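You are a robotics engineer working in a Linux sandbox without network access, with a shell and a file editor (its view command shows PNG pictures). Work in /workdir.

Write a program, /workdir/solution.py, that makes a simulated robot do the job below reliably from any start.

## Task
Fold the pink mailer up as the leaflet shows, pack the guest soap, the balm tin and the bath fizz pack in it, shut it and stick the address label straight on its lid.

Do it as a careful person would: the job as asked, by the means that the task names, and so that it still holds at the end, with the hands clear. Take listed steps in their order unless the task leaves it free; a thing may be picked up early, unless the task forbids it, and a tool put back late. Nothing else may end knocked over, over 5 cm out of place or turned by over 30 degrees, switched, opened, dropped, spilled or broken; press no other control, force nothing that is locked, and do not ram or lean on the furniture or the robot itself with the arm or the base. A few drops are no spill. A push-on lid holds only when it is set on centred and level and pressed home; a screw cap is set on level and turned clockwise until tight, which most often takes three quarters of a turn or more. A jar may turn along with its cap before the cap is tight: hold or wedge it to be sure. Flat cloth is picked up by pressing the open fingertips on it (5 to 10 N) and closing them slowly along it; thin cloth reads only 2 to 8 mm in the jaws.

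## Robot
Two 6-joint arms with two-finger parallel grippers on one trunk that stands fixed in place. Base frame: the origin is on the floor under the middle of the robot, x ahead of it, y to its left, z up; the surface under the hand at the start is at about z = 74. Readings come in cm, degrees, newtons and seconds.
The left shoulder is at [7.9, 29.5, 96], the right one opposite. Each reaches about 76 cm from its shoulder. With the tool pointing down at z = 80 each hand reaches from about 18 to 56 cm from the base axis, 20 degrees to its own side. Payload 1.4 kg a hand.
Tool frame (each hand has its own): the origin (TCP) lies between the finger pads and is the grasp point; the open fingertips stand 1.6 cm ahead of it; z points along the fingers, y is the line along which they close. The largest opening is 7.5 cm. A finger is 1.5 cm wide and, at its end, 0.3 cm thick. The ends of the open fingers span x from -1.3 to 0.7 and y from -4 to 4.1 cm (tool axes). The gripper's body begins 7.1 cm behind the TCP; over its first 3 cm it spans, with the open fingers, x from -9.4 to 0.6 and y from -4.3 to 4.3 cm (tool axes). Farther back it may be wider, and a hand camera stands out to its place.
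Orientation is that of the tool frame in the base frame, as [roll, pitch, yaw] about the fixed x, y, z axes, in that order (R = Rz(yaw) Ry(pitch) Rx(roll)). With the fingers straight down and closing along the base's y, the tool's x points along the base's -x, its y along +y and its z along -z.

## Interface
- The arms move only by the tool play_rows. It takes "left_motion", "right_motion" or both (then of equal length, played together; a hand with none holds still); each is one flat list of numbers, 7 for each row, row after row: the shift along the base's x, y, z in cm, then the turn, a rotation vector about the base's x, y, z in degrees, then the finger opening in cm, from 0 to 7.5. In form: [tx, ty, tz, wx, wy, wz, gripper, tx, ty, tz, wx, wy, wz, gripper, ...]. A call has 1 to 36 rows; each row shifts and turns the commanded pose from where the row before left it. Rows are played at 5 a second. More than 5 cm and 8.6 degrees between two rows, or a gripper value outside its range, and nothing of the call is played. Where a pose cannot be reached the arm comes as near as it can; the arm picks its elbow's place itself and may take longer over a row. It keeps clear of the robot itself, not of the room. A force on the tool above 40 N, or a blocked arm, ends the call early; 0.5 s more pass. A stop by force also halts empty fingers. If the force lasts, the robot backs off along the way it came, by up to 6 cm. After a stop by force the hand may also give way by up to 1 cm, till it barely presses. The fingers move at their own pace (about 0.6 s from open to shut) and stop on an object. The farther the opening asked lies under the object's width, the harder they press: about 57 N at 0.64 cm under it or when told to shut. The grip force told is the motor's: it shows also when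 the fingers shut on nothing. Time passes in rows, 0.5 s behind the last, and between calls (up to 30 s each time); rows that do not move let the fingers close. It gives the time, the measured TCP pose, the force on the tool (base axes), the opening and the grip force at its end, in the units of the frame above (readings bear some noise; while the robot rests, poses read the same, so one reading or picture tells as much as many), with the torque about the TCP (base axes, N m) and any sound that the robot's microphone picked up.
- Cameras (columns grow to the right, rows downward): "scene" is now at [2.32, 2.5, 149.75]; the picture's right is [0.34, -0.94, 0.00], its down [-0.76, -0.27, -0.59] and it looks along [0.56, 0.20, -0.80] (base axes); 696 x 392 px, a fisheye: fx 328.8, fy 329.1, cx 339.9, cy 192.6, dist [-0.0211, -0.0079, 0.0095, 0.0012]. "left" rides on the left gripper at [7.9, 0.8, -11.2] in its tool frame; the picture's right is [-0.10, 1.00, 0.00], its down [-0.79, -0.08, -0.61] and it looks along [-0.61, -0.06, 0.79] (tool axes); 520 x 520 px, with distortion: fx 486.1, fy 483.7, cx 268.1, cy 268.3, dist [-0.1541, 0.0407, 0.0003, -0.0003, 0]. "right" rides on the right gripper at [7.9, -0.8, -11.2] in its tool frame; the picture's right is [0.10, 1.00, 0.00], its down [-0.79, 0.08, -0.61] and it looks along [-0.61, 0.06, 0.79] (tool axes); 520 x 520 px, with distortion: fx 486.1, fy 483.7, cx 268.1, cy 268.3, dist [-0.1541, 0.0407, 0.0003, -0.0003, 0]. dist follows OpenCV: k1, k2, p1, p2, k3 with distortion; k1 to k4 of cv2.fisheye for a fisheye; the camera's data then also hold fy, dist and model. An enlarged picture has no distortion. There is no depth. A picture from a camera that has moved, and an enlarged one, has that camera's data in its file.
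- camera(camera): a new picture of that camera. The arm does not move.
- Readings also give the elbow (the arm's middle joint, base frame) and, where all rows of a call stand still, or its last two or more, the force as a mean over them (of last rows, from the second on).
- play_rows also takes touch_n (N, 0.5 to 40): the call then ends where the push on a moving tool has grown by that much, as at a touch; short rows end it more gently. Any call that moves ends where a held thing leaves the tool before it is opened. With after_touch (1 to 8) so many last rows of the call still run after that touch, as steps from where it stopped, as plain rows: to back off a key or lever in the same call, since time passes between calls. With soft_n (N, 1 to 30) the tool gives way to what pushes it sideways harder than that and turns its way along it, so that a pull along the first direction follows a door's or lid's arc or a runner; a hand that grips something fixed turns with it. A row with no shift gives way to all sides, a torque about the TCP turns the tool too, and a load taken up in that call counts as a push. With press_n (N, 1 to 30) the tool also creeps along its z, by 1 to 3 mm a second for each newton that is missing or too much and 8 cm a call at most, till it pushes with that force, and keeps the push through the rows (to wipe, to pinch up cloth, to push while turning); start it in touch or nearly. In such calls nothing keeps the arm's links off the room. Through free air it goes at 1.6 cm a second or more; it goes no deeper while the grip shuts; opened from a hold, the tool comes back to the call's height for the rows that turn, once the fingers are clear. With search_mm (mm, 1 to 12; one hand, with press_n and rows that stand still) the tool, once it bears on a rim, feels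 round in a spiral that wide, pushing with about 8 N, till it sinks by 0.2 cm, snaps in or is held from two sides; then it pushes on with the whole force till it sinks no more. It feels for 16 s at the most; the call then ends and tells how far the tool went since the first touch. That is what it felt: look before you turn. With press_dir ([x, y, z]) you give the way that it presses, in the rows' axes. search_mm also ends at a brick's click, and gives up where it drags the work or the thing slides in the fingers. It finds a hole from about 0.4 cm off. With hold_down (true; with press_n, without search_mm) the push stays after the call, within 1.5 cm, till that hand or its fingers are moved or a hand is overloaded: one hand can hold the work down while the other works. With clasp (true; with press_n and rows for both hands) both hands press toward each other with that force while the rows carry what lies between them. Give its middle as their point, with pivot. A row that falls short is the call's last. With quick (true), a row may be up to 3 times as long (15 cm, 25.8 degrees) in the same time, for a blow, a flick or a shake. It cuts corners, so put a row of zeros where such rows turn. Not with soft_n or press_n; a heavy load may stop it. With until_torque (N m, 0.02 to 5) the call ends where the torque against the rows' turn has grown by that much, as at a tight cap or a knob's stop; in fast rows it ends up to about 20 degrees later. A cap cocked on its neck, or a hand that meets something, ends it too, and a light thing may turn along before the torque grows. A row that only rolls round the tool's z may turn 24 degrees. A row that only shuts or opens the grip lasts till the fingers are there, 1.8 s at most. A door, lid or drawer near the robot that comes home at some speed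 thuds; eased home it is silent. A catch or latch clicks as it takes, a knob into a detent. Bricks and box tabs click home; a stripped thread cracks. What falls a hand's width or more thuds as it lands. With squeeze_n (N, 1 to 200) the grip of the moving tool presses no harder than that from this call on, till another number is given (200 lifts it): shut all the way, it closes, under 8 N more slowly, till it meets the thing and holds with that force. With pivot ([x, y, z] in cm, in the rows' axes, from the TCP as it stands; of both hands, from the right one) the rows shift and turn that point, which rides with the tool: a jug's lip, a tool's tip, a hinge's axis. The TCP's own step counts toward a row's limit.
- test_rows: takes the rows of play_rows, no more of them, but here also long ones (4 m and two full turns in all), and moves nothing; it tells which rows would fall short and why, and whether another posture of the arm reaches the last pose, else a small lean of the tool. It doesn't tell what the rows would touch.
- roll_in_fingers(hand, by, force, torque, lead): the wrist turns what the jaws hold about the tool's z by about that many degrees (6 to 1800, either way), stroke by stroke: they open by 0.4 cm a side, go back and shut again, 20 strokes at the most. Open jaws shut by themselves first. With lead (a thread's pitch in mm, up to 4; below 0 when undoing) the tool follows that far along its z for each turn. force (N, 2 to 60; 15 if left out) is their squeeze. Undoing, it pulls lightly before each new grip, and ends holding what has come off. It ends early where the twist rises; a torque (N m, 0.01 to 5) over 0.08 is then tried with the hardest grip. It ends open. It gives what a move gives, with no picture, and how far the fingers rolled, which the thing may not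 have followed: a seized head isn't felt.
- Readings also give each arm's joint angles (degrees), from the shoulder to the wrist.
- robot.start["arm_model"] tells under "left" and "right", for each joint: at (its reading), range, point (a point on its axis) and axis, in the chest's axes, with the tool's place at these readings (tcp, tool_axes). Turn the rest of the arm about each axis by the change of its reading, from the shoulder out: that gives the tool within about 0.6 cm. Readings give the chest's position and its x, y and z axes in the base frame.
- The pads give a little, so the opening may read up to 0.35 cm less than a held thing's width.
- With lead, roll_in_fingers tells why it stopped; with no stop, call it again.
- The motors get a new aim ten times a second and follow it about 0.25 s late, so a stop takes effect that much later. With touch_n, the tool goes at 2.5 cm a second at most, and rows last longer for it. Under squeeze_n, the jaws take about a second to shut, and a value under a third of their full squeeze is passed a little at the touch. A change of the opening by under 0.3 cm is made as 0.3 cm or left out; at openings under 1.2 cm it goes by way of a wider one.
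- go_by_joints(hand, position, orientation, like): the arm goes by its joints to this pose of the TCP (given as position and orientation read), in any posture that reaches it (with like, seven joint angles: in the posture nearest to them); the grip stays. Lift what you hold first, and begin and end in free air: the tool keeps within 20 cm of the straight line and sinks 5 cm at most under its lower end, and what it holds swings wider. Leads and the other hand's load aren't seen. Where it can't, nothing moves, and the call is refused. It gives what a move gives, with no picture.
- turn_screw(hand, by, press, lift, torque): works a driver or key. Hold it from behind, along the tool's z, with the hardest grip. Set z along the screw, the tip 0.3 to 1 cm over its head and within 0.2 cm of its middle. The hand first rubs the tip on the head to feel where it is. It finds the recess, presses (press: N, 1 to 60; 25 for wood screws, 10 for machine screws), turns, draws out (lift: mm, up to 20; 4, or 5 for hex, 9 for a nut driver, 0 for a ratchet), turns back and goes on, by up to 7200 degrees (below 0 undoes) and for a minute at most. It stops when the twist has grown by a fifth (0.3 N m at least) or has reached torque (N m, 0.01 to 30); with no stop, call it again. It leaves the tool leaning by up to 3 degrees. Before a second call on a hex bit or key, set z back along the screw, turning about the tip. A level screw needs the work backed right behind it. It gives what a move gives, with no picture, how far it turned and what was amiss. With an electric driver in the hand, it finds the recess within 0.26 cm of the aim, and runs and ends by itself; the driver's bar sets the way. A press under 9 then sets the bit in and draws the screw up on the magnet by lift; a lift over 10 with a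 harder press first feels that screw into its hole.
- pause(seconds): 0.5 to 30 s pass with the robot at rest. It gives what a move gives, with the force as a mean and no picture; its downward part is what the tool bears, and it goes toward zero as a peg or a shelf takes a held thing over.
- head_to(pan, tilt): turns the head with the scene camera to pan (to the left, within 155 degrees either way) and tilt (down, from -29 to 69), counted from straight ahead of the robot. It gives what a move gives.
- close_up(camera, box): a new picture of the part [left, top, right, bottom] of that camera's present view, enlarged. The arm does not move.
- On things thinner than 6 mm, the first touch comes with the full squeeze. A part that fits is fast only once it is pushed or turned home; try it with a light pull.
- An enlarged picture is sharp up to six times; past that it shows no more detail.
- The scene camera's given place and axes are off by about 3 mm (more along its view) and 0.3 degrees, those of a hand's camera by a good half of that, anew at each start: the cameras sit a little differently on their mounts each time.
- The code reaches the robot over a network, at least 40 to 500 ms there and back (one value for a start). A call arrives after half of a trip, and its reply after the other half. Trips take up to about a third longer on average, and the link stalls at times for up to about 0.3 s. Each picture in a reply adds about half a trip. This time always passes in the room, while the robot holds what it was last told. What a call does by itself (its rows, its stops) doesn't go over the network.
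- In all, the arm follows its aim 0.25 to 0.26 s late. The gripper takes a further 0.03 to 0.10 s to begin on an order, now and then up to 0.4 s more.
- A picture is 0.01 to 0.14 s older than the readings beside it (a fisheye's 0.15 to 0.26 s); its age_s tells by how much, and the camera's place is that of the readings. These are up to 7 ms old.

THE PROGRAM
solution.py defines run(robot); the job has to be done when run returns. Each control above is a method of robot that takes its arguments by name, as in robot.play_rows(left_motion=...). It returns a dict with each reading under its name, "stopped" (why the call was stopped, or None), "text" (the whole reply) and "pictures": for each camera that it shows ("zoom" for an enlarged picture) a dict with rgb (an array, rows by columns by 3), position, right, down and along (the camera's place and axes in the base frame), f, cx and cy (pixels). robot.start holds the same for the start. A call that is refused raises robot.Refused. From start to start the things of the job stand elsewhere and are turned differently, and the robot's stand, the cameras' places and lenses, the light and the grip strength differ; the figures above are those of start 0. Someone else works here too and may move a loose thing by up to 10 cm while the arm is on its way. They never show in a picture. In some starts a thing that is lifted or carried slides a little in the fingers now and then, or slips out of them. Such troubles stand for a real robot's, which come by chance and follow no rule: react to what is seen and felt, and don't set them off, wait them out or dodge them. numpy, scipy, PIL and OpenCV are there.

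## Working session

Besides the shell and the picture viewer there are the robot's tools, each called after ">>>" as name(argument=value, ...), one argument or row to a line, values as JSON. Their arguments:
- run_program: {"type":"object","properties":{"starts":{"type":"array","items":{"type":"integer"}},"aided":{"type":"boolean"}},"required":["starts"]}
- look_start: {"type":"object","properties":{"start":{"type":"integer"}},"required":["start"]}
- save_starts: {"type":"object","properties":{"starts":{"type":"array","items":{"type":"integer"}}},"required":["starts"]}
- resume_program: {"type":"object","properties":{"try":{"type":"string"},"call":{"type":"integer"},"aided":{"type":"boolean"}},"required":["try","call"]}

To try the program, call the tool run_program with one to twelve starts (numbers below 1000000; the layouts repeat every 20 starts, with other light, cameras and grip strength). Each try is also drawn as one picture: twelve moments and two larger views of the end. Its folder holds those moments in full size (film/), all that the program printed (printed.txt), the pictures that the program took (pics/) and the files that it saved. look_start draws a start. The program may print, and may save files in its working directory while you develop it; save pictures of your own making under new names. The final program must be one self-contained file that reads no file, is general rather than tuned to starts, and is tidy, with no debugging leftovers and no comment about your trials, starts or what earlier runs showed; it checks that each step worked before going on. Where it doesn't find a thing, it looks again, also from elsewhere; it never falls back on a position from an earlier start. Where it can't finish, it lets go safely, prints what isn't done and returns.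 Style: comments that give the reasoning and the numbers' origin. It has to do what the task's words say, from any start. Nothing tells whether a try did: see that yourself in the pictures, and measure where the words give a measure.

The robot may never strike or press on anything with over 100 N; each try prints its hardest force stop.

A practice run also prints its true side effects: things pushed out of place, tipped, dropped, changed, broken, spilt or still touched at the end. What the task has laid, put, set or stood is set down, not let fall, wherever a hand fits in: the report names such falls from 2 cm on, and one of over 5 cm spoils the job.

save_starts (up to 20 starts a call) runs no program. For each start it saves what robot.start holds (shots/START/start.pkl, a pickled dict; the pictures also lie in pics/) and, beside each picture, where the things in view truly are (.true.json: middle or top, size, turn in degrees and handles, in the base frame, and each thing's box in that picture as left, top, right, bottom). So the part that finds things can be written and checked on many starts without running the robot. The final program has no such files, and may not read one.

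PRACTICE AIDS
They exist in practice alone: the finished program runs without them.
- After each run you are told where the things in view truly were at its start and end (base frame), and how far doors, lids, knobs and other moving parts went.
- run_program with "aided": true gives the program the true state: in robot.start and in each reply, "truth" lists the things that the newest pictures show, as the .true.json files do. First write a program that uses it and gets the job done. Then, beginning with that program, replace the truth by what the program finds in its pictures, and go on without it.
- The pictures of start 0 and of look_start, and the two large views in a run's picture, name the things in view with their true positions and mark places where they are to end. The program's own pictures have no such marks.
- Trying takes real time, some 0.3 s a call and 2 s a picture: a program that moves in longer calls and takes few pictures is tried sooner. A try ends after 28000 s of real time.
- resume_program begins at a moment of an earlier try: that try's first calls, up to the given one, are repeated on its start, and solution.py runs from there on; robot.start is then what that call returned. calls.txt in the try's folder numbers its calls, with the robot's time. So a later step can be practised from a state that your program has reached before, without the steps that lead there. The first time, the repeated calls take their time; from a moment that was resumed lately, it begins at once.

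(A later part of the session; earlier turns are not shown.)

>>> run_program(
  starts=[89,90,91,92,93,94,95,96,97,98,99,207],
  aided=true,
)

```text
start 89: the program ran to its end; ended at 913 s after 418 calls; force stops 0; side effects: none; picture: runs/146_start89/film.png
truly, at the start (base frame, cm): pink mailer middle [37.9, -1.9, 74.1], turned -98.0 degrees; guest soap middle [55.3, 22.2, 75.9], turned 57.0 degrees; pink mailer inside top [38.3, -2.0, 74.3], turned -98.0 degrees; balm tin middle [48.7, 26.4, 75.8], turned 57.0 degrees; bath fizz pack middle [42.2, 30.6, 76.0], turned 57.0 degrees; pink mailer right front ear middle [28.3, -11.6, 74.1], turned to -0.0 degrees (shut 90.0, open 0.0); pink mailer right outer wall middle [36.3, -13.3, 74.1], turned to -0.0 degrees (shut 90.0, open 0.0); pink mailer front wall middle [29.7, -0.8, 74.1], turned to 0.0 degrees (shut 90.0, open 0.0); pink mailer right wall top middle [35.9, -16.2, 74.1], turned to 0.0 degrees (shut 90.0, open 0.0); pink mailer right inner wall middle [35.5, -19.2, 74.1], turned to 0.0 degrees (shut 90.0, open 0.0); pink mailer right back ear middle [44.5, -13.9, 74.1], turned to 0.0 degrees (shut 90.0, open 0.0); pink mailer back wall middle [46.1, -3.0, 74.1], turned to -0.0 degrees (shut 90.0, open 0.0); pink mailer left front ear middle [31.3, 10.1, 74.1], turned to -0.0 degrees (shut 90.0, open 0.0); pink mailer left outer wall middle [39.5, 9.5, 74.1], turned to -0.0 degrees (shut 90.0, open 0.0); pink mailer right lid wing middle [53.0, -13.7, 74.1], turned to 0.0 degrees (shut 90.0, open 0.0); pink mailer lid middle [54.2, -4.2, 74.1], turned to -0.0 degrees (shut 90.0, open 0.0)
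truly, at the end (base frame, cm): pink mailer middle [47.7, 3.3, 74.1], turned -87.0 degrees; address label middle [48.2, 1.2, 79.5], turned -87.0 degrees; label feeder middle [38.7, -45.7, 77.7], turned -62.0 degrees; gift board middle [48.7, 26.4, 74.4], turned 57.0 degrees; pink mailer left front ear middle [44.1, 11.7, 76.7], turned to 89.5 degrees (shut 90.0, open 0.0)
truly, parts that move: pink mailer right front ear turns from 90 (shut) to 0 (open) degrees: -0 at the start, -32.3 to 167 on the way, 89.5 at the end; pink mailer right outer wall turns from 90 (shut) to 0 (open) degrees: -0 at the start, -0.5 to 90.5 on the way, 89.5 at the end; pink mailer front wall turns from 90 (shut) to 0 (open) degrees: 0 at the start, 0 to 147.8 on the way, 89.2 at the end; pink mailer right wall top turns from 90 (shut) to 0 (open) degrees: 0 at the start, 0 to 98.7 on the way, 80.6 at the end; pink mailer right inner wall turns from 90 (shut) to 0 (open) degrees: 0 at the start, 0 to 110.5 on the way, 98.5 at the end; pink mailer right back ear turns from 90 (shut) to 0 (open) degrees: 0 at the start, 0 to 168.5 on the way, 89.5 at the end; pink mailer back wall turns from 90 (shut) to 0 (open) degrees: -0 at the start, -0 to 91.3 on the way, 91.3 at the end; pink mailer left front ear turns from 90 (shut) to 0 (open) degrees: -0 at the start, -26.4 to 165.4 on the way, 89.5 at the end

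start 90: the program ran to its end; ended at 938 s after 396 calls; force stops 0; side effects: none; picture: runs/146_start90/film.png
truly, at the start (base frame, cm): pink mailer middle [33.3, 0.8, 74.1], turned -117.0 degrees; guest soap middle [58.3, 33.1, 75.9], turned 93.0 degrees; pink mailer inside top [33.6, 0.6, 74.3], turned -117.0 degrees; balm tin middle [50.5, 32.8, 75.8], turned 93.0 degrees; bath fizz pack middle [42.7, 32.4, 76.0], turned 93.0 degrees; address label middle [38.2, -34.5, 81.5], turned -54.0 degrees; pink mailer right outer wall middle [28.1, -9.5, 74.1], turned to -0.0 degrees (shut 90.0, open 0.0); pink mailer right front ear middle [21.0, -5.3, 74.1], turned to -0.0 degrees (shut 90.0, open 0.0); pink mailer right wall top middle [26.7, -12.2, 74.1], turned to 0.0 degrees (shut 90.0, open 0.0); pink mailer front wall middle [25.9, 4.5, 74.1], turned to 0.0 degrees (shut 90.0, open 0.0); pink mailer right inner wall middle [25.4, -14.8, 74.1], turned to 0.0 degrees (shut 90.0, open 0.0); pink mailer right back ear middle [35.6, -12.7, 74.1], turned to 0.0 degrees (shut 90.0, open 0.0); pink mailer back wall middle [40.7, -3.0, 74.1], turned to -0.0 degrees (shut 90.0, open 0.0); pink mailer left front ear middle [30.9, 14.2, 74.1], turned to -0.0 degrees (shut 90.0, open 0.0); pink mailer left outer wall middle [38.5, 11.0, 74.1], turned to -0.0 degrees (shut 90.0, open 0.0); pink mailer right lid wing middle [43.7, -15.3, 74.1], turned to 0.0 degrees (shut 90.0, open 0.0)
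truly, at the end (base frame, cm): pink mailer middle [47.5, 3.6, 74.1], turned -90.0 degrees; address label middle [47.9, 1.0, 79.5], turned -91.0 degrees; label feeder middle [41.2, -32.2, 77.7], turned -54.0 degrees; pink mailer left front ear middle [44.2, 12.1, 76.7], turned to 89.5 degrees (shut 90.0, open 0.0)
truly, parts that move: pink mailer right outer wall turns from 90 (shut) to 0 (open) degrees: -0 at the start, -1.1 to 90.5 on the way, 89.5 at the end; pink mailer right front ear turns from 90 (shut) to 0 (open) degrees: -0 at the start, -25.2 to 171.1 on the way, 89.5 at the end; pink mailer right wall top turns from 90 (shut) to 0 (open) degrees: 0 at the start, -0.2 to 99.5 on the way, 81.2 at the end; pink mailer front wall turns from 90 (shut) to 0 (open) degrees: 0 at the start, 0 to 145.3 on the way, 89.2 at the end; pink mailer right inner wall turns from 90 (shut) to 0 (open) degrees: 0 at the start, -0.1 to 99.6 on the way, 98 at the end; pink mailer right back ear turns from 90 (shut) to 0 (open) degrees: 0 at the start, 0 to 172 on the way, 89.5 at the end; pink mailer back wall turns from 90 (shut) to 0 (open) degrees: -0 at the start, -0 to 91.3 on the way, 91.3 at the end; pink mailer left front ear turns from 90 (shut) to 0 (open) degrees: -0 at the start, -22.9 to 172 on the way, 89.5 at the end

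start 91: the program ran to its end; ended at 964 s after 380 calls; force stops 0; side effects: none; picture: runs/146_start91/film.png
truly, at the start (base frame, cm): pink mailer middle [33.3, 1.5, 74.1], turned -95.0 degrees; guest soap middle [45.3, 34.4, 75.9], turned -127.0 degrees; pink mailer inside top [33.7, 1.5, 74.3], turned -95.0 degrees; balm tin middle [51.6, 29.7, 75.8], turned -127.0 degrees; bath fizz pack middle [57.8, 25.0, 76.0], turned -127.0 degrees; pink mailer right front ear middle [24.2, -8.7, 74.1], turned to -0.0 degrees (shut 90.0, open 0.0); pink mailer front wall middle [25.1, 2.2, 74.1], turned to -0.0 degrees (shut 90.0, open 0.0); pink mailer right outer wall middle [32.3, -9.9, 74.1], turned to -0.0 degrees (shut 90.0, open 0.0); pink mailer right wall top middle [32.1, -12.9, 74.1], turned to 0.0 degrees (shut 90.0, open 0.0); pink mailer right inner wall middle [31.8, -15.8, 74.1], turned to 0.0 degrees (shut 90.0, open 0.0); pink mailer right back ear middle [40.5, -10.1, 74.1], turned to 0.0 degrees (shut 90.0, open 0.0); pink mailer back wall middle [41.6, 0.8, 74.1], turned to -0.0 degrees (shut 90.0, open 0.0); pink mailer left front ear middle [26.2, 13.2, 74.1], turned to -0.0 degrees (shut 90.0, open 0.0); pink mailer left outer wall middle [34.4, 13.0, 74.1], turned to -0.0 degrees (shut 90.0, open 0.0); pink mailer left wall top middle [34.6, 15.9, 74.1], turned to 0.0 degrees (shut 90.0, open 0.0); pink mailer left back ear middle [42.4, 11.7, 74.1], turned to 0.0 degrees (shut 90.0, open 0.0)
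truly, at the end (base frame, cm): pink mailer middle [47.9, 2.8, 74.1], turned -89.0 degrees; address label middle [48.0, 0.3, 79.4], turned -90.0 degrees; label feeder middle [54.4, -42.2, 77.7], turned -78.0 degrees; pink mailer left front ear middle [44.6, 11.2, 76.7], turned to 89.5 degrees (shut 90.0, open 0.0); pink mailer left wall top middle [47.8, 11.3, 79.5], turned to 81.7 degrees (shut 90.0, open 0.0)
truly, parts that move: pink mailer right front ear turns from 90 (shut) to 0 (open) degrees: -0 at the start, -23.5 to 170.8 on the way, 89.5 at the end; pink mailer front wall turns from 90 (shut) to 0 (open) degrees: -0 at the start, -0 to 144.7 on the way, 89.2 at the end; pink mailer right outer wall turns from 90 (shut) to 0 (open) degrees: -0 at the start, -1 to 90.5 on the way, 89.5 at the end; pink mailer right wall top turns from 90 (shut) to 0 (open) degrees: 0 at the start, 0 to 98.3 on the way, 82.3 at the end; pink mailer right inner wall turns from 90 (shut) to 0 (open) degrees: 0 at the start, 0 to 110 on the way, 96.9 at the end; pink mailer right back ear turns from 90 (shut) to 0 (open) degrees: 0 at the start, 0 to 172 on the way, 89.5 at the end; pink mailer back wall turns from 90 (shut) to 0 (open) degrees: -0 at the start, -0 to 91.4 on the way, 91.3 at the end; pink mailer left front ear turns from 90 (shut) to 0 (open) degrees: -0 at the start, -23.5 to 169.6 on the way, 89.5 at the end

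start 92: the program ran to its end; ended at 944 s after 423 calls; force stops 0; side effects: none; picture: runs/146_start92/film.png
truly, at the start (base frame, cm): pink mailer middle [28.5, 4.5, 74.1], turned -94.0 degrees; guest soap middle [41.2, 49.1, 75.9], turned 137.0 degrees; pink mailer inside top [28.9, 4.5, 74.3], turned -94.0 degrees; balm tin middle [35.9, 43.3, 75.8], turned 137.0 degrees; bath fizz pack middle [30.7, 37.6, 76.0], turned 137.0 degrees; address label middle [32.2, -29.0, 81.5], turned -70.0 degrees; pink mailer right outer wall middle [27.8, -7.0, 74.1], turned to -0.0 degrees (shut 90.0, open 0.0); pink mailer front wall middle [20.3, 5.0, 74.1], turned to 0.0 degrees (shut 90.0, open 0.0); pink mailer right front ear middle [19.7, -5.9, 74.1], turned to -0.0 degrees (shut 90.0, open 0.0); pink mailer right wall top middle [27.6, -10.0, 74.1], turned to 0.0 degrees (shut 90.0, open 0.0); pink mailer back wall middle [36.8, 4.0, 74.1], turned to -0.0 degrees (shut 90.0, open 0.0); pink mailer right back ear middle [36.0, -7.0, 74.1], turned to 0.0 degrees (shut 90.0, open 0.0); pink mailer right inner wall middle [27.4, -12.9, 74.1], turned to 0.0 degrees (shut 90.0, open 0.0); gift board middle [35.9, 43.3, 74.4], turned 137.0 degrees; pink mailer left outer wall middle [29.3, 16.0, 74.1], turned to -0.0 degrees (shut 90.0, open 0.0); pink mailer left front ear middle [21.1, 16.0, 74.1], turned to -0.0 degrees (shut 90.0, open 0.0)
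truly, at the end (base frame, cm): pink mailer middle [47.6, 2.9, 74.1], turned -90.0 degrees; address label middle [48.2, 0.7, 79.4], turned -91.0 degrees; label feeder middle [35.8, -27.7, 77.7], turned -70.0 degrees; mailer leaflet middle [66.9, 38.1, 87.3], turned -91.0 degrees; pink mailer left front ear middle [44.4, 11.4, 76.7], turned to 89.5 degrees (shut 90.0, open 0.0); pink mailer left wall top middle [47.6, 11.4, 79.5], turned to 82.1 degrees (shut 90.0, open 0.0)
truly, parts that move: pink mailer right outer wall turns from 90 (shut) to 0 (open) degrees: -0 at the start, -0.9 to 90.5 on the way, 89.5 at the end; pink mailer front wall turns from 90 (shut) to 0 (open) degrees: 0 at the start, 0 to 147.7 on the way, 89.3 at the end; pink mailer right front ear turns from 90 (shut) to 0 (open) degrees: -0 at the start, -31.7 to 171.9 on the way, 89.5 at the end; pink mailer right wall top turns from 90 (shut) to 0 (open) degrees: 0 at the start, -0.1 to 98.9 on the way, 84.4 at the end; pink mailer back wall turns from 90 (shut) to 0 (open) degrees: -0 at the start, -0 to 91.4 on the way, 91 at the end; pink mailer right back ear turns from 90 (shut) to 0 (open) degrees: 0 at the start, 0 to 172 on the way, 89.5 at the end; pink mailer right inner wall turns from 90 (shut) to 0 (open) degrees: 0 at the start, 0 to 97.4 on the way, 94.8 at the end; pink mailer left outer wall turns from 90 (shut) to 0 (open) degrees: -0 at the start, -1.6 to 90.4 on the way, 89.5 at the end

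start 93: the program ran to its end; ended at 992 s after 432 calls; force stops 0; side effects: none; picture: runs/146_start93/film.png
truly, at the start (base frame, cm): pink mailer middle [45.2, -1.7, 74.1], turned -135.0 degrees; guest soap middle [36.7, 27.8, 75.9], turned -78.0 degrees; pink mailer inside top [45.5, -2.0, 74.3], turned -135.0 degrees; balm tin middle [44.3, 29.5, 75.8], turned -78.0 degrees; bath fizz pack middle [51.9, 31.2, 76.0], turned -78.0 degrees; address label middle [44.4, -39.2, 81.5], turned -105.0 degrees; label feeder middle [48.1, -40.2, 77.7], turned -105.0 degrees; gift board middle [44.3, 29.5, 74.4], turned -78.0 degrees; pink mailer left front ear middle [47.2, 11.8, 74.1], turned to -0.0 degrees (shut 90.0, open 0.0); pink mailer front wall middle [39.3, 4.1, 74.1], turned to 0.0 degrees (shut 90.0, open 0.0); pink mailer left outer wall middle [53.3, 6.4, 74.1], turned to -0.0 degrees (shut 90.0, open 0.0); pink mailer left wall top middle [55.4, 8.6, 74.1], turned to 0.0 degrees (shut 90.0, open 0.0); pink mailer left inner wall middle [57.5, 10.6, 74.1], turned to 0.0 degrees (shut 90.0, open 0.0); pink mailer right front ear middle [31.7, -3.7, 74.1], turned to -0.0 degrees (shut 90.0, open 0.0); pink mailer right lid wing middle [50.1, -20.2, 74.1], turned to 0.0 degrees (shut 90.0, open 0.0); pink mailer left back ear middle [58.7, 0.3, 74.1], turned to 0.0 degrees (shut 90.0, open 0.0)
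truly, at the end (base frame, cm): pink mailer middle [48.6, 3.8, 74.1], turned -90.0 degrees; address label middle [48.9, 1.8, 79.5], turned -90.0 degrees; label feeder middle [48.1, -40.2, 77.7], turned -105.0 degrees; pink mailer left front ear middle [45.4, 12.3, 76.7], turned to 89.5 degrees (shut 90.0, open 0.0)
truly, parts that move: pink mailer left front ear turns from 90 (shut) to 0 (open) degrees: -0 at the start, -34.3 to 171.6 on the way, 89.5 at the end; pink mailer front wall turns from 90 (shut) to 0 (open) degrees: 0 at the start, 0 to 148.3 on the way, 89.2 at the end; pink mailer left outer wall turns from 90 (shut) to 0 (open) degrees: -0 at the start, -1.2 to 90.5 on the way, 89.5 at the end; pink mailer left wall top turns from 90 (shut) to 0 (open) degrees: 0 at the start, -0.5 to 99.1 on the way, 83.5 at the end; pink mailer left inner wall turns from 90 (shut) to 0 (open) degrees: 0 at the start, -0.4 to 108.1 on the way, 95.7 at the end; pink mailer right front ear turns from 90 (shut) to 0 (open) degrees: -0 at the start, -34.3 to 165.5 on the way, 89.5 at the end; pink mailer right lid wing turns from 90 (shut) to 0 (open) degrees: 0 at the start, 0 to 144.9 on the way, 88.8 at the end; pink mailer left back ear turns from 90 (shut) to 0 (open) degrees: 0 at the start, 0 to 171.2 on the way, 89.5 at the end

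start 94: the program ran to its end; ended at 1035 s after 402 calls; force stops 0; side effects: none; picture: runs/146_start94/film.png
truly, at the start (base frame, cm): pink mailer middle [32.1, -3.3, 74.1], turned -94.0 degrees; guest soap middle [58.9, 26.4, 75.9], turned 124.0 degrees; pink mailer inside top [32.5, -3.3, 74.3], turned -94.0 degrees; balm tin middle [52.5, 22.0, 75.8], turned 124.0 degrees; bath fizz pack middle [46.0, 17.6, 76.0], turned 124.0 degrees; address label middle [44.8, -42.6, 81.5], turned -93.0 degrees; pink mailer right outer wall middle [31.2, -14.8, 74.1], turned to -0.0 degrees (shut 90.0, open 0.0); pink mailer right wall top middle [31.0, -17.7, 74.1], turned to 0.0 degrees (shut 90.0, open 0.0); pink mailer right inner wall middle [30.7, -20.7, 74.1], turned to 0.0 degrees (shut 90.0, open 0.0); pink mailer right front ear middle [23.1, -13.6, 74.1], turned to -0.0 degrees (shut 90.0, open 0.0); pink mailer right back ear middle [39.4, -14.9, 74.1], turned to 0.0 degrees (shut 90.0, open 0.0); pink mailer front wall middle [23.9, -2.7, 74.1], turned to 0.0 degrees (shut 90.0, open 0.0); pink mailer back wall middle [40.4, -3.9, 74.1], turned to -0.0 degrees (shut 90.0, open 0.0); pink mailer right lid wing middle [47.9, -14.2, 74.1], turned to 0.0 degrees (shut 90.0, open 0.0); pink mailer lid middle [48.5, -4.6, 74.1], turned to -0.0 degrees (shut 90.0, open 0.0); pink mailer left outer wall middle [33.0, 8.2, 74.1], turned to -0.0 degrees (shut 90.0, open 0.0)
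truly, at the end (base frame, cm): pink mailer middle [47.8, -0.7, 74.1], turned -89.0 degrees; address label middle [48.0, -2.5, 79.4], turned -90.0 degrees; label feeder middle [48.6, -42.8, 77.7], turned -93.0 degrees; gift board middle [52.5, 22.0, 74.4], turned 124.0 degrees
truly, parts that move: pink mailer right outer wall turns from 90 (shut) to 0 (open) degrees: -0 at the start, -1.2 to 90.5 on the way, 89.5 at the end; pink mailer right wall top turns from 90 (shut) to 0 (open) degrees: 0 at the start, -0.4 to 99.3 on the way, 81.5 at the end; pink mailer right inner wall turns from 90 (shut) to 0 (open) degrees: 0 at the start, -0.3 to 99.8 on the way, 97.7 at the end; pink mailer right front ear turns from 90 (shut) to 0 (open) degrees: -0 at the start, -26.7 to 162.3 on the way, 89.5 at the end; pink mailer right back ear turns from 90 (shut) to 0 (open) degrees: 0 at the start, 0 to 171.6 on the way, 89.5 at the end; pink mailer front wall turns from 90 (shut) to 0 (open) degrees: 0 at the start, 0 to 145.8 on the way, 89.2 at the end; pink mailer back wall turns from 90 (shut) to 0 (open) degrees: -0 at the start, -0 to 91.3 on the way, 91.3 at the end; pink mailer right lid wing turns from 90 (shut) to 0 (open) degrees: 0 at the start, 0 to 145.2 on the way, 88.8 at the end

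start 95: the program ran to its end; ended at 836 s after 401 calls; force stops 0; side effects: none; picture: runs/146_start95/film.png
truly, at the start (base frame, cm): pink mailer middle [36.5, 9.5, 74.1], turned -104.0 degrees; guest soap middle [56.3, 47.4, 75.9], turned 117.0 degrees; pink mailer inside top [36.9, 9.4, 74.3], turned -104.0 degrees; balm tin middle [49.3, 43.9, 75.8], turned 117.0 degrees; bath fizz pack middle [42.3, 40.4, 76.0], turned 117.0 degrees; address label middle [48.4, -28.3, 81.5], turned -63.0 degrees; label feeder middle [51.8, -26.6, 77.7], turned -63.0 degrees; pink mailer right inner wall middle [32.2, -7.3, 74.1], turned to 0.0 degrees (shut 90.0, open 0.0); pink mailer right wall top middle [32.9, -4.5, 74.1], turned to 0.0 degrees (shut 90.0, open 0.0); gift board middle [49.3, 43.9, 74.4], turned 117.0 degrees; pink mailer right outer wall middle [33.7, -1.6, 74.1], turned to -0.0 degrees (shut 90.0, open 0.0); pink mailer right back ear middle [41.7, -3.1, 74.1], turned to 0.0 degrees (shut 90.0, open 0.0); pink mailer right front ear middle [25.9, 0.9, 74.1], turned to -0.0 degrees (shut 90.0, open 0.0); pink mailer right lid wing middle [50.2, -3.9, 74.1], turned to 0.0 degrees (shut 90.0, open 0.0)
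truly, at the end (base frame, cm): pink mailer middle [46.1, 3.7, 74.1], turned -91.0 degrees; address label middle [46.8, 1.7, 79.5], turned -91.0 degrees; label feeder middle [51.8, -26.6, 77.7], turned -63.0 degrees; pink mailer left front ear middle [43.0, 12.3, 76.7], turned to 89.5 degrees (shut 90.0, open 0.0); pink mailer left wall top middle [46.2, 12.2, 79.5], turned to 82.0 degrees (shut 90.0, open 0.0); pink mailer left outer wall middle [46.2, 12.6, 76.8], turned to 89.5 degrees (shut 90.0, open 0.0)
truly, parts that move: pink mailer right inner wall turns from 90 (shut) to 0 (open) degrees: 0 at the start, -0.2 to 98.2 on the way, 96.1 at the end; pink mailer right wall top turns from 90 (shut) to 0 (open) degrees: 0 at the start, -0.3 to 99 on the way, 83.1 at the end; pink mailer right outer wall turns from 90 (shut) to 0 (open) degrees: -0 at the start, -1 to 90.5 on the way, 89.5 at the end; pink mailer right back ear turns from 90 (shut) to 0 (open) degrees: 0 at the start, 0 to 171.8 on the way, 89.5 at the end; pink mailer right front ear turns from 90 (shut) to 0 (open) degrees: -0 at the start, -35 to 164.2 on the way, 89.5 at the end; pink mailer right lid wing turns from 90 (shut) to 0 (open) degrees: 0 at the start, 0 to 144.4 on the way, 88.8 at the end; pink mailer left front ear turns from 90 (shut) to 0 (open) degrees: -0 at the start, -35 to 167.6 on the way, 89.5 at the end; pink mailer left inner wall turns from 90 (shut) to 0 (open) degrees: 0 at the start, -0.1 to 99.5 on the way, 97.1 at the end

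start 96: the program ran to its end; ended at 966 s after 401 calls; force stops 0; side effects: none; picture: runs/146_start96/film.png
truly, at the start (base frame, cm): pink mailer middle [28.2, -8.1, 74.1], turned -84.0 degrees; guest soap middle [35.2, 32.8, 75.9], turned -104.0 degrees; pink mailer inside top [28.6, -8.0, 74.3], turned -84.0 degrees; balm tin middle [42.7, 30.9, 75.8], turned -104.0 degrees; bath fizz pack middle [50.3, 28.9, 76.0], turned -104.0 degrees; address label middle [28.2, -41.9, 81.5], turned -64.0 degrees; pink mailer back wall middle [36.5, -7.2, 74.1], turned to -0.0 degrees (shut 90.0, open 0.0); pink mailer right outer wall middle [29.5, -19.5, 74.1], turned to -0.0 degrees (shut 90.0, open 0.0); pink mailer right back ear middle [37.6, -18.1, 74.1], turned to 0.0 degrees (shut 90.0, open 0.0); pink mailer right wall top middle [29.9, -22.5, 74.1], turned to 0.0 degrees (shut 90.0, open 0.0); pink mailer front wall middle [20.0, -9.0, 74.1], turned to 0.0 degrees (shut 90.0, open 0.0); pink mailer right front ear middle [21.3, -19.9, 74.1], turned to -0.0 degrees (shut 90.0, open 0.0); pink mailer right inner wall middle [30.2, -25.4, 74.1], turned to 0.0 degrees (shut 90.0, open 0.0); pink mailer lid middle [44.6, -6.2, 74.1], turned to -0.0 degrees (shut 90.0, open 0.0); pink mailer left outer wall middle [26.9, 3.3, 74.1], turned to -0.0 degrees (shut 90.0, open 0.0); pink mailer right lid wing middle [45.8, -15.8, 74.1], turned to 0.0 degrees (shut 90.0, open 0.0)
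truly, at the end (base frame, cm): pink mailer middle [46.5, 3.6, 74.1], turned -89.0 degrees; address label middle [46.7, 1.5, 79.4], turned -90.0 degrees; label feeder middle [31.6, -40.2, 77.7], turned -64.0 degrees; pink mailer left front ear middle [43.2, 12.0, 76.7], turned to 89.5 degrees (shut 90.0, open 0.0); pink mailer left wall top middle [46.4, 12.1, 79.5], turned to 83.0 degrees (shut 90.0, open 0.0); pink mailer left outer wall middle [46.4, 12.4, 76.8], turned to 89.5 degrees (shut 90.0, open 0.0)
truly, parts that move: pink mailer back wall turns from 90 (shut) to 0 (open) degrees: -0 at the start, -0 to 91.5 on the way, 91.3 at the end; pink mailer right outer wall turns from 90 (shut) to 0 (open) degrees: -0 at the start, -1 to 90.5 on the way, 89.5 at the end; pink mailer right back ear turns from 90 (shut) to 0 (open) degrees: 0 at the start, 0 to 166.4 on the way, 89.5 at the end; pink mailer right wall top turns from 90 (shut) to 0 (open) degrees: 0 at the start, 0 to 99.6 on the way, 82.5 at the end; pink mailer front wall turns from 90 (shut) to 0 (open) degrees: 0 at the start, 0 to 144.7 on the way, 89.1 at the end; pink mailer right front ear turns from 90 (shut) to 0 (open) degrees: -0 at the start, -23.5 to 169.3 on the way, 89.5 at the end; pink mailer right inner wall turns from 90 (shut) to 0 (open) degrees: 0 at the start, 0 to 101.3 on the way, 96.7 at the end; pink mailer lid turns from 90 (shut) to 0 (open) degrees: -0 at the start, -3.7 to 91.1 on the way, 91.1 at the end

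start 97: the program ran to its end; ended at 886 s after 385 calls; force stops 0; side effects: none; picture: runs/146_start97/film.png
truly, at the start (base frame, cm): pink mailer middle [35.4, -3.0, 74.1], turned -102.0 degrees; guest soap middle [37.2, 29.3, 75.9], turned -81.0 degrees; pink mailer inside top [35.8, -3.1, 74.3], turned -102.0 degrees; balm tin middle [44.9, 30.6, 75.8], turned -81.0 degrees; bath fizz pack middle [52.6, 31.8, 76.0], turned -81.0 degrees; address label middle [41.2, -44.3, 81.5], turned -120.0 degrees; pink mailer left inner wall middle [39.0, 14.0, 74.1], turned to 0.0 degrees (shut 90.0, open 0.0); pink mailer left wall top middle [38.4, 11.1, 74.1], turned to 0.0 degrees (shut 90.0, open 0.0); pink mailer left front ear middle [29.7, 9.4, 74.1], turned to -0.0 degrees (shut 90.0, open 0.0); pink mailer left outer wall middle [37.8, 8.2, 74.1], turned to -0.0 degrees (shut 90.0, open 0.0); gift board middle [44.9, 30.6, 74.4], turned -81.0 degrees; label feeder middle [44.5, -46.1, 77.7], turned -120.0 degrees; pink mailer left back ear middle [45.7, 6.0, 74.1], turned to 0.0 degrees (shut 90.0, open 0.0); pink mailer front wall middle [27.4, -1.3, 74.1], turned to 0.0 degrees (shut 90.0, open 0.0); pink mailer left lid wing middle [53.6, 3.0, 74.1], turned to 0.0 degrees (shut 90.0, open 0.0); pink mailer back wall middle [43.6, -4.7, 74.1], turned to -0.0 degrees (shut 90.0, open 0.0)
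truly, at the end (base frame, cm): pink mailer middle [47.8, 3.7, 74.1], turned -87.0 degrees; address label middle [48.4, 1.6, 79.5], turned -88.0 degrees; label feeder middle [44.5, -46.1, 77.7], turned -120.0 degrees; pink mailer left front ear middle [44.1, 12.0, 76.7], turned to 89.5 degrees (shut 90.0, open 0.0); pink mailer left wall top middle [47.4, 12.2, 79.5], turned to 81.5 degrees (shut 90.0, open 0.0)
truly, parts that move: pink mailer left inner wall turns from 90 (shut) to 0 (open) degrees: 0 at the start, -0.4 to 103.2 on the way, 97.7 at the end; pink mailer left wall top turns from 90 (shut) to 0 (open) degrees: 0 at the start, -0.5 to 97.8 on the way, 81.5 at the end; pink mailer left front ear turns from 90 (shut) to 0 (open) degrees: -0 at the start, -23.6 to 172 on the way, 89.5 at the end; pink mailer left outer wall turns from 90 (shut) to 0 (open) degrees: -0 at the start, -1.1 to 90.5 on the way, 89.5 at the end; pink mailer left back ear turns from 90 (shut) to 0 (open) degrees: 0 at the start, 0 to 171.3 on the way, 89.5 at the end; pink mailer front wall turns from 90 (shut) to 0 (open) degrees: 0 at the start, 0 to 144.7 on the way, 89.1 at the end; pink mailer left lid wing turns from 90 (shut) to 0 (open) degrees: 0 at the start, 0 to 145.8 on the way, 88.8 at the end; pink mailer back wall turns from 90 (shut) to 0 (open) degrees: -0 at the start, -0 to 91.4 on the way, 91.3 at the end

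start 98: the program ran to its end; ended at 907 s after 388 calls; force stops 0; side effects: none; picture: runs/146_start98/film.png
truly, at the start (base frame, cm): pink mailer middle [32.5, -9.6, 74.1], turned -64.0 degrees; guest soap middle [35.2, 19.8, 75.9], turned -41.0 degrees; pink mailer inside top [32.8, -9.5, 74.3], turned -64.0 degrees; balm tin middle [40.3, 25.7, 75.8], turned -41.0 degrees; bath fizz pack middle [45.4, 31.6, 76.0], turned -41.0 degrees; address label middle [42.5, -37.9, 81.5], turned -119.0 degrees; pink mailer front wall middle [25.1, -13.3, 74.1], turned to 0.0 degrees (shut 90.0, open 0.0); pink mailer left back ear middle [34.9, 3.8, 74.1], turned to 0.0 degrees (shut 90.0, open 0.0); pink mailer left inner wall middle [24.7, 6.0, 74.1], turned to 0.0 degrees (shut 90.0, open 0.0); pink mailer left wall top middle [26.0, 3.3, 74.1], turned to 0.0 degrees (shut 90.0, open 0.0); pink mailer back wall middle [39.9, -5.9, 74.1], turned to -0.0 degrees (shut 90.0, open 0.0); pink mailer right outer wall middle [37.6, -19.9, 74.1], turned to -0.0 degrees (shut 90.0, open 0.0); pink mailer right front ear middle [30.1, -23.1, 74.1], turned to -0.0 degrees (shut 90.0, open 0.0); pink mailer left outer wall middle [27.4, 0.7, 74.1], turned to -0.0 degrees (shut 90.0, open 0.0); pink mailer left lid wing middle [43.0, 6.4, 74.1], turned to 0.0 degrees (shut 90.0, open 0.0); pink mailer right wall top middle [38.9, -22.6, 74.1], turned to 0.0 degrees (shut 90.0, open 0.0)
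truly, at the end (base frame, cm): pink mailer middle [47.6, 3.1, 74.1], turned -88.0 degrees; address label middle [48.0, 1.0, 79.4], turned -89.0 degrees; label feeder middle [45.8, -39.7, 77.7], turned -119.0 degrees; gift board middle [40.3, 25.7, 74.4], turned -41.0 degrees; pink mailer left front ear middle [44.0, 11.5, 76.7], turned to 89.5 degrees (shut 90.0, open 0.0); pink mailer left wall top middle [47.2, 11.6, 79.5], turned to 82.7 degrees (shut 90.0, open 0.0)
truly, parts that move: pink mailer front wall turns from 90 (shut) to 0 (open) degrees: 0 at the start, 0 to 145.5 on the way, 89.1 at the end; pink mailer left back ear turns from 90 (shut) to 0 (open) degrees: 0 at the start, 0 to 172 on the way, 89.5 at the end; pink mailer left inner wall turns from 90 (shut) to 0 (open) degrees: 0 at the start, 0 to 103 on the way, 96.5 at the end; pink mailer left wall top turns from 90 (shut) to 0 (open) degrees: 0 at the start, -0.1 to 99 on the way, 82.7 at the end; pink mailer back wall turns from 90 (shut) to 0 (open) degrees: -0 at the start, -0 to 91.4 on the way, 91.3 at the end; pink mailer right outer wall turns from 90 (shut) to 0 (open) degrees: -0 at the start, -0 to 90.5 on the way, 89.5 at the end; pink mailer right front ear turns from 90 (shut) to 0 (open) degrees: -0 at the start, -25.7 to 166.8 on the way, 89.5 at the end; pink mailer left outer wall turns from 90 (shut) to 0 (open) degrees: -0 at the start, -0.8 to 90.5 on the way, 89.5 at the end

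start 99: the program ran to its end; ended at 882 s after 385 calls; force stops 0; side effects: none; picture: runs/146_start99/film.png
truly, at the start (base frame, cm): pink mailer middle [41.0, -3.0, 74.1], turned -110.0 degrees; guest soap middle [62.7, 36.0, 75.9], turned 119.0 degrees; pink mailer inside top [41.4, -3.2, 74.3], turned -110.0 degrees; balm tin middle [55.9, 32.2, 75.8], turned 119.0 degrees; bath fizz pack middle [49.1, 28.5, 76.0], turned 119.0 degrees; address label middle [44.6, -40.4, 81.5], turned -69.0 degrees; pink mailer right front ear middle [29.6, -10.6, 74.1], turned to -0.0 degrees (shut 90.0, open 0.0); pink mailer front wall middle [33.2, -0.2, 74.1], turned to 0.0 degrees (shut 90.0, open 0.0); pink mailer right outer wall middle [37.1, -13.9, 74.1], turned to -0.0 degrees (shut 90.0, open 0.0); pink mailer right wall top middle [36.1, -16.7, 74.1], turned to 0.0 degrees (shut 90.0, open 0.0); pink mailer right inner wall middle [35.1, -19.4, 74.1], turned to 0.0 degrees (shut 90.0, open 0.0); pink mailer left front ear middle [37.0, 10.0, 74.1], turned to -0.0 degrees (shut 90.0, open 0.0); pink mailer right back ear middle [44.9, -16.1, 74.1], turned to 0.0 degrees (shut 90.0, open 0.0); pink mailer back wall middle [48.8, -5.9, 74.1], turned to -0.0 degrees (shut 90.0, open 0.0); pink mailer left outer wall middle [44.9, 7.8, 74.1], turned to -0.0 degrees (shut 90.0, open 0.0); pink mailer left wall top middle [45.9, 10.6, 74.1], turned to 0.0 degrees (shut 90.0, open 0.0)
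truly, at the end (base frame, cm): pink mailer middle [44.7, 2.3, 74.1], turned -89.0 degrees; balm tin middle [43.3, -0.1, 75.3], turned 119.0 degrees; bath fizz pack middle [44.9, 5.8, 75.5], turned -176.0 degrees; address label middle [44.6, -40.4, 81.5], turned -69.0 degrees; label feeder middle [48.2, -39.0, 77.7], turned -69.0 degrees; gift board middle [55.9, 32.2, 74.4], turned 119.0 degrees; pink mailer left lid wing middle [44.4, 10.0, 81.1], turned to 87.6 degrees (shut 90.0, open 0.0); pink mailer left wall top middle [44.5, 10.8, 79.5], turned to 81.2 degrees (shut 90.0, open 0.0); pink mailer left front ear middle [41.4, 10.7, 76.7], turned to 89.5 degrees (shut 90.0, open 0.0); pink mailer left outer wall middle [44.5, 11.1, 76.8], turned to 89.5 degrees (shut 90.0, open 0.0)
truly, parts that move: pink mailer right front ear turns from 90 (shut) to 0 (open) degrees: -0 at the start, -21.5 to 166.5 on the way, 89.5 at the end; pink mailer front wall turns from 90 (shut) to 0 (open) degrees: 0 at the start, 0 to 144 on the way, 90.5 at the end; pink mailer right outer wall turns from 90 (shut) to 0 (open) degrees: -0 at the start, -1.5 to 90.5 on the way, 89.6 at the end; pink mailer right wall top turns from 90 (shut) to 0 (open) degrees: 0 at the start, -0.7 to 89.6 on the way, 79.7 at the end; pink mailer right inner wall turns from 90 (shut) to 0 (open) degrees: 0 at the start, -0.6 to 102.2 on the way, 99.4 at the end; pink mailer left front ear turns from 90 (shut) to 0 (open) degrees: -0 at the start, -21.5 to 170.6 on the way, 89.5 at the end; pink mailer right back ear turns from 90 (shut) to 0 (open) degrees: 0 at the start, 0 to 169.4 on the way, 89.5 at the end; pink mailer back wall turns from 90 (shut) to 0 (open) degrees: -0 at the start, -0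 to 91.5 on the way, 91.4 at the end

start 207: the program ran to its end; ended at 948 s after 381 calls; force stops 0; side effects: none; picture: runs/146_start207/film.png
truly, at the start (base frame, cm): pink mailer middle [26.9, -9.9, 74.1], turned -97.0 degrees; guest soap middle [41.9, 34.3, 75.9], turned 140.0 degrees; pink mailer inside top [27.3, -10.0, 74.3], turned -97.0 degrees; balm tin middle [36.9, 28.3, 75.8], turned 140.0 degrees; bath fizz pack middle [31.9, 22.3, 76.0], turned 140.0 degrees; address label middle [35.5, -37.8, 81.5], turned -72.0 degrees; gift board middle [36.9, 28.3, 74.4], turned 140.0 degrees; pink mailer back wall middle [35.1, -10.9, 74.1], turned to -0.0 degrees (shut 90.0, open 0.0); pink mailer left inner wall middle [29.0, 7.4, 74.1], turned to 0.0 degrees (shut 90.0, open 0.0); pink mailer left wall top middle [28.6, 4.5, 74.1], turned to 0.0 degrees (shut 90.0, open 0.0); pink mailer left back ear middle [36.3, 0.0, 74.1], turned to 0.0 degrees (shut 90.0, open 0.0); pink mailer left outer wall middle [28.3, 1.5, 74.1], turned to -0.0 degrees (shut 90.0, open 0.0); pink mailer lid middle [43.2, -11.9, 74.1], turned to -0.0 degrees (shut 90.0, open 0.0); pink mailer right back ear middle [33.7, -21.8, 74.1], turned to 0.0 degrees (shut 90.0, open 0.0); pink mailer front wall middle [18.7, -8.9, 74.1], turned to 0.0 degrees (shut 90.0, open 0.0); pink mailer right outer wall middle [25.5, -21.3, 74.1], turned to -0.0 degrees (shut 90.0, open 0.0)
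truly, at the end (base frame, cm): pink mailer middle [46.7, 3.4, 74.1], turned -88.0 degrees; address label middle [47.3, 1.2, 79.5], turned -88.0 degrees; label feeder middle [39.1, -36.6, 77.7], turned -72.0 degrees; pink mailer left front ear middle [43.2, 11.8, 76.7], turned to 89.5 degrees (shut 90.0, open 0.0); pink mailer left wall top middle [46.4, 11.9, 79.5], turned to 81.9 degrees (shut 90.0, open 0.0)
truly, parts that move: pink mailer back wall turns from 90 (shut) to 0 (open) degrees: -0 at the start, -0 to 91.4 on the way, 91.2 at the end; pink mailer left inner wall turns from 90 (shut) to 0 (open) degrees: 0 at the start, 0 to 107.3 on the way, 97.2 at the end; pink mailer left wall top turns from 90 (shut) to 0 (open) degrees: 0 at the start, -0.1 to 99 on the way, 81.9 at the end; pink mailer left back ear turns from 90 (shut) to 0 (open) degrees: 0 at the start, 0 to 172 on the way, 89.5 at the end; pink mailer left outer wall turns from 90 (shut) to 0 (open) degrees: -0 at the start, -1.7 to 90.5 on the way, 89.5 at the end; pink mailer lid turns from 90 (shut) to 0 (open) degrees: -0 at the start, -3.8 to 91.2 on the way, 91.2 at the end; pink mailer right back ear turns from 90 (shut) to 0 (open) degrees: 0 at the start, 0 to 170.5 on the way, 89.5 at the end; pink mailer front wall turns from 90 (shut) to 0 (open) degrees: 0 at the start, 0 to 145.1 on the way, 89.2 at the end
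```

```bash
cd /workdir; ./S 146 | grep -v "SEE\|nominal\|lid 90" | sed -E 's/<[a-z_]+ [0-9]+[^>]*>//g' | grep -v '^ *$' | cut -c1-200
```

```text
#### 146_start207       
#### 146_start89       
  lid 87
#### 146_start90    
  !! 198 ['stopped in row 2 (left hand): the held thing left the tool; the commanded pose is now the measured one']
#### 146_start91   
#### 146_start92 
  right False 197 [ 57.  10. 128.  20. -20. -71.]
  !! 115 ['right hand out of reach, approached as far as the arm can: row 1 (row 1: the arm would meet the other arm; short by 1.0 cm and 1.0 degrees)']
  Mishap while trying to raise the front wall: a move ended early: the arm would meet the other arm.
  !! 287 ['stopped in row 7 (left hand): the held thing left the tool; the commanded pose is now the measured one']
  Mishap while trying to pack the bath fizz pack: a move ended early: stopped in row 7 (left hand): the held thing left the tool; the commanded pose is now the measured one
  lid 87
#### 146_start93   
  Mishap while trying to roll the left wall: the tabs did not click.
#### 146_start94   
#### 146_start95 
  right False 157 [53. 36. 85. 39. -1. 89.]
#### 146_start96       
  !! 361 ['stopped in row 11 (left hand): the held thing left the tool; the commanded pose is now the measured one']
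#### 146_start97       
#### 146_start98       
  lid 87
#### 146_start99       
  lid 54
  Mishap while trying to shut the lid: the tuck is not held bent.
  lid 54
  Mishap while trying to shut the lid: the tuck is not held bent.
  lid 54
  Mishap while trying to shut the lid: the tuck is not held bent.
  lid 54
  Mishap while trying to shut the lid: the tuck is not held bent.
  lid 54
  Mishap while trying to shut the lid: the tuck is not held bent.
  lid 54
  <run_path>.Failed: could not shut the lid lid until
```

```bash
cd /workdir && ls runs | tail -15 && ls runs/146_start99 && ./Q 146_start99 "lid 54" 25 3 | cut -c1-220
```

```text
143_start83
144_start86
145_start83
146_start207
146_start89
146_start90
146_start91
146_start92
146_start93
146_start94
146_start95
146_start96
146_start97
146_start98
146_start99
arms.pkl
calls.txt
ck_back_ears.pkl
ck_front.pkl
ck_pack_all.pkl
ck_prepare.pkl
ck_walls.pkl
ck_wings.pkl
ck_x_v.pkl
film
film.png
log.txt
pics
printed.txt
seen.pkl
solution.py
truths.jsonl
--- 146_start99 356   B=91 F=90
331 r[ 3.1 -5.2 12.3] e[-0.3 0.3 0.6] f[ 0.8 1.8 -0.8] w2.8/0 Rw=143
332 r[ 2.6 -4. 11.6] e[ 0.1 -0.4 -0.1] f[ 0. 1.2 -0.5] w2.8/1 Lid=3 Rw=146
333 r[ -0.7 -12. 11.4] e[ 0.2 -0.1 -0.2] f[-0.1 0.4 -0.5] w7.5/0 Rw=85
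334 @ 381
335 l[-1.4 8.3 8.7] e[ 0.1 -0.5 0.2] f[ 2.5 0. -3.5] w4.0/0
336 l[-20.1 43.6 22.4] e[-0.1 -0.2 -0. ] f[0. 0.1 2.8] w4.0/0 r[-19.9 -44.8 22.8] e[0.1 0.2 0.4] f[-0.3 -0.7 -0.3] w7.5/0
337 @ 384
338 r[ 6.1 -3.7 23.7] e[-0.3 0.1 0. ] f[ 1.2 0.4 -0.1] w4.0/0
339 @ 386
340 r[ 1.7 -4. 16. ] e[-0.2 -0.2 -0.9] f[ 0.3 -0.4 -1.9] w3.1/1 Lid=18 tuck flap=55
341 r[ 1.7 -4. 15.8] e[-0.1 -0.2 -0.6] f[ 2.1 0.6 -3.4] w3.1/2 tuck flap=57
342 r[ 2.5 -3.6 15.6] e[0.2 0.2 0.8] f[-0.5 -1.3 -3.3] w3.1/1 Lid=20 tuck
343 r[ 2.5 -3.6 15.5] e[0.2 0.2 0.7] f[-0.6 -1.5 -4.2] w3.1/2
   SEE 344 [0.1 0.3 0.6] tuck:57>107
344 @ 391 tuck
345 l[ 1.2 9.6 19.5] e[-4.2 8.1 5. ] f[ 0.7 -0.8 0.5] w4.9/0
346 l[ 4.8 1.4 13.5] e[-0.6 -0.1 -0.9] f[-0.8 1.9 1.7] w3.1/0 Lid=41 tuck flap=32
347 r[ -4.1 -11.6 16.2] e[0.3 0.1 1. ] f[-3.9 -2.4 1. ] w3.0/0 Lid=20 tuck flap=30
348 r[-24.8 -47.7 22.7] e[0.2 0. 0.3] f[-0.7 -0.1 -2.6] w3.0/0 tuck
   SEE 349 [-0.   0.   0.1] tuck:30>127
349 @ 397 tuck
350 l[-2.5 1.9 8.8] e[0.3 0.4 0.3] f[ 1.3 -1.8 -3.9] w3.3/0 Lw=89 Lid=87 tuck flap=28
351 l[-4.3 1.6 6.9] e[-1.3 0.1 -1. ] f[-3.5 4.7 4.5] w4.6/0 Rw=89 tuck
352 l[-4.5 0.4 5.6] e[-1.2 -1.1 0. ] f[-0.2 3.9 -9. ] w4.6/2 tuck flap=38
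353 l[-7.1 -0.4 17.9] e[-0.2 -0.4 0.4] f[-1.2 2.9 2. ] w4.6/0 Lid=54 tuck flap=30
354 l[-23.2 42.7 22.5] e[-0.1 -0.3 0.1] f[-0.1 0.3 1.5] w4.6/0 tuck
355 @ 403 tuck
356 l[-0.2 13.8 9. ] e[-0.2 -0.2 -0. ] f[-0.5 1.6 2.8] w7.2/0 tuck
358 l[-18.9 43.9 22.4] e[ 0. -0.3 0. ] f[-0.3 0.4 1.2] w7.2/0 tuck
359 @ 408 tuck
```

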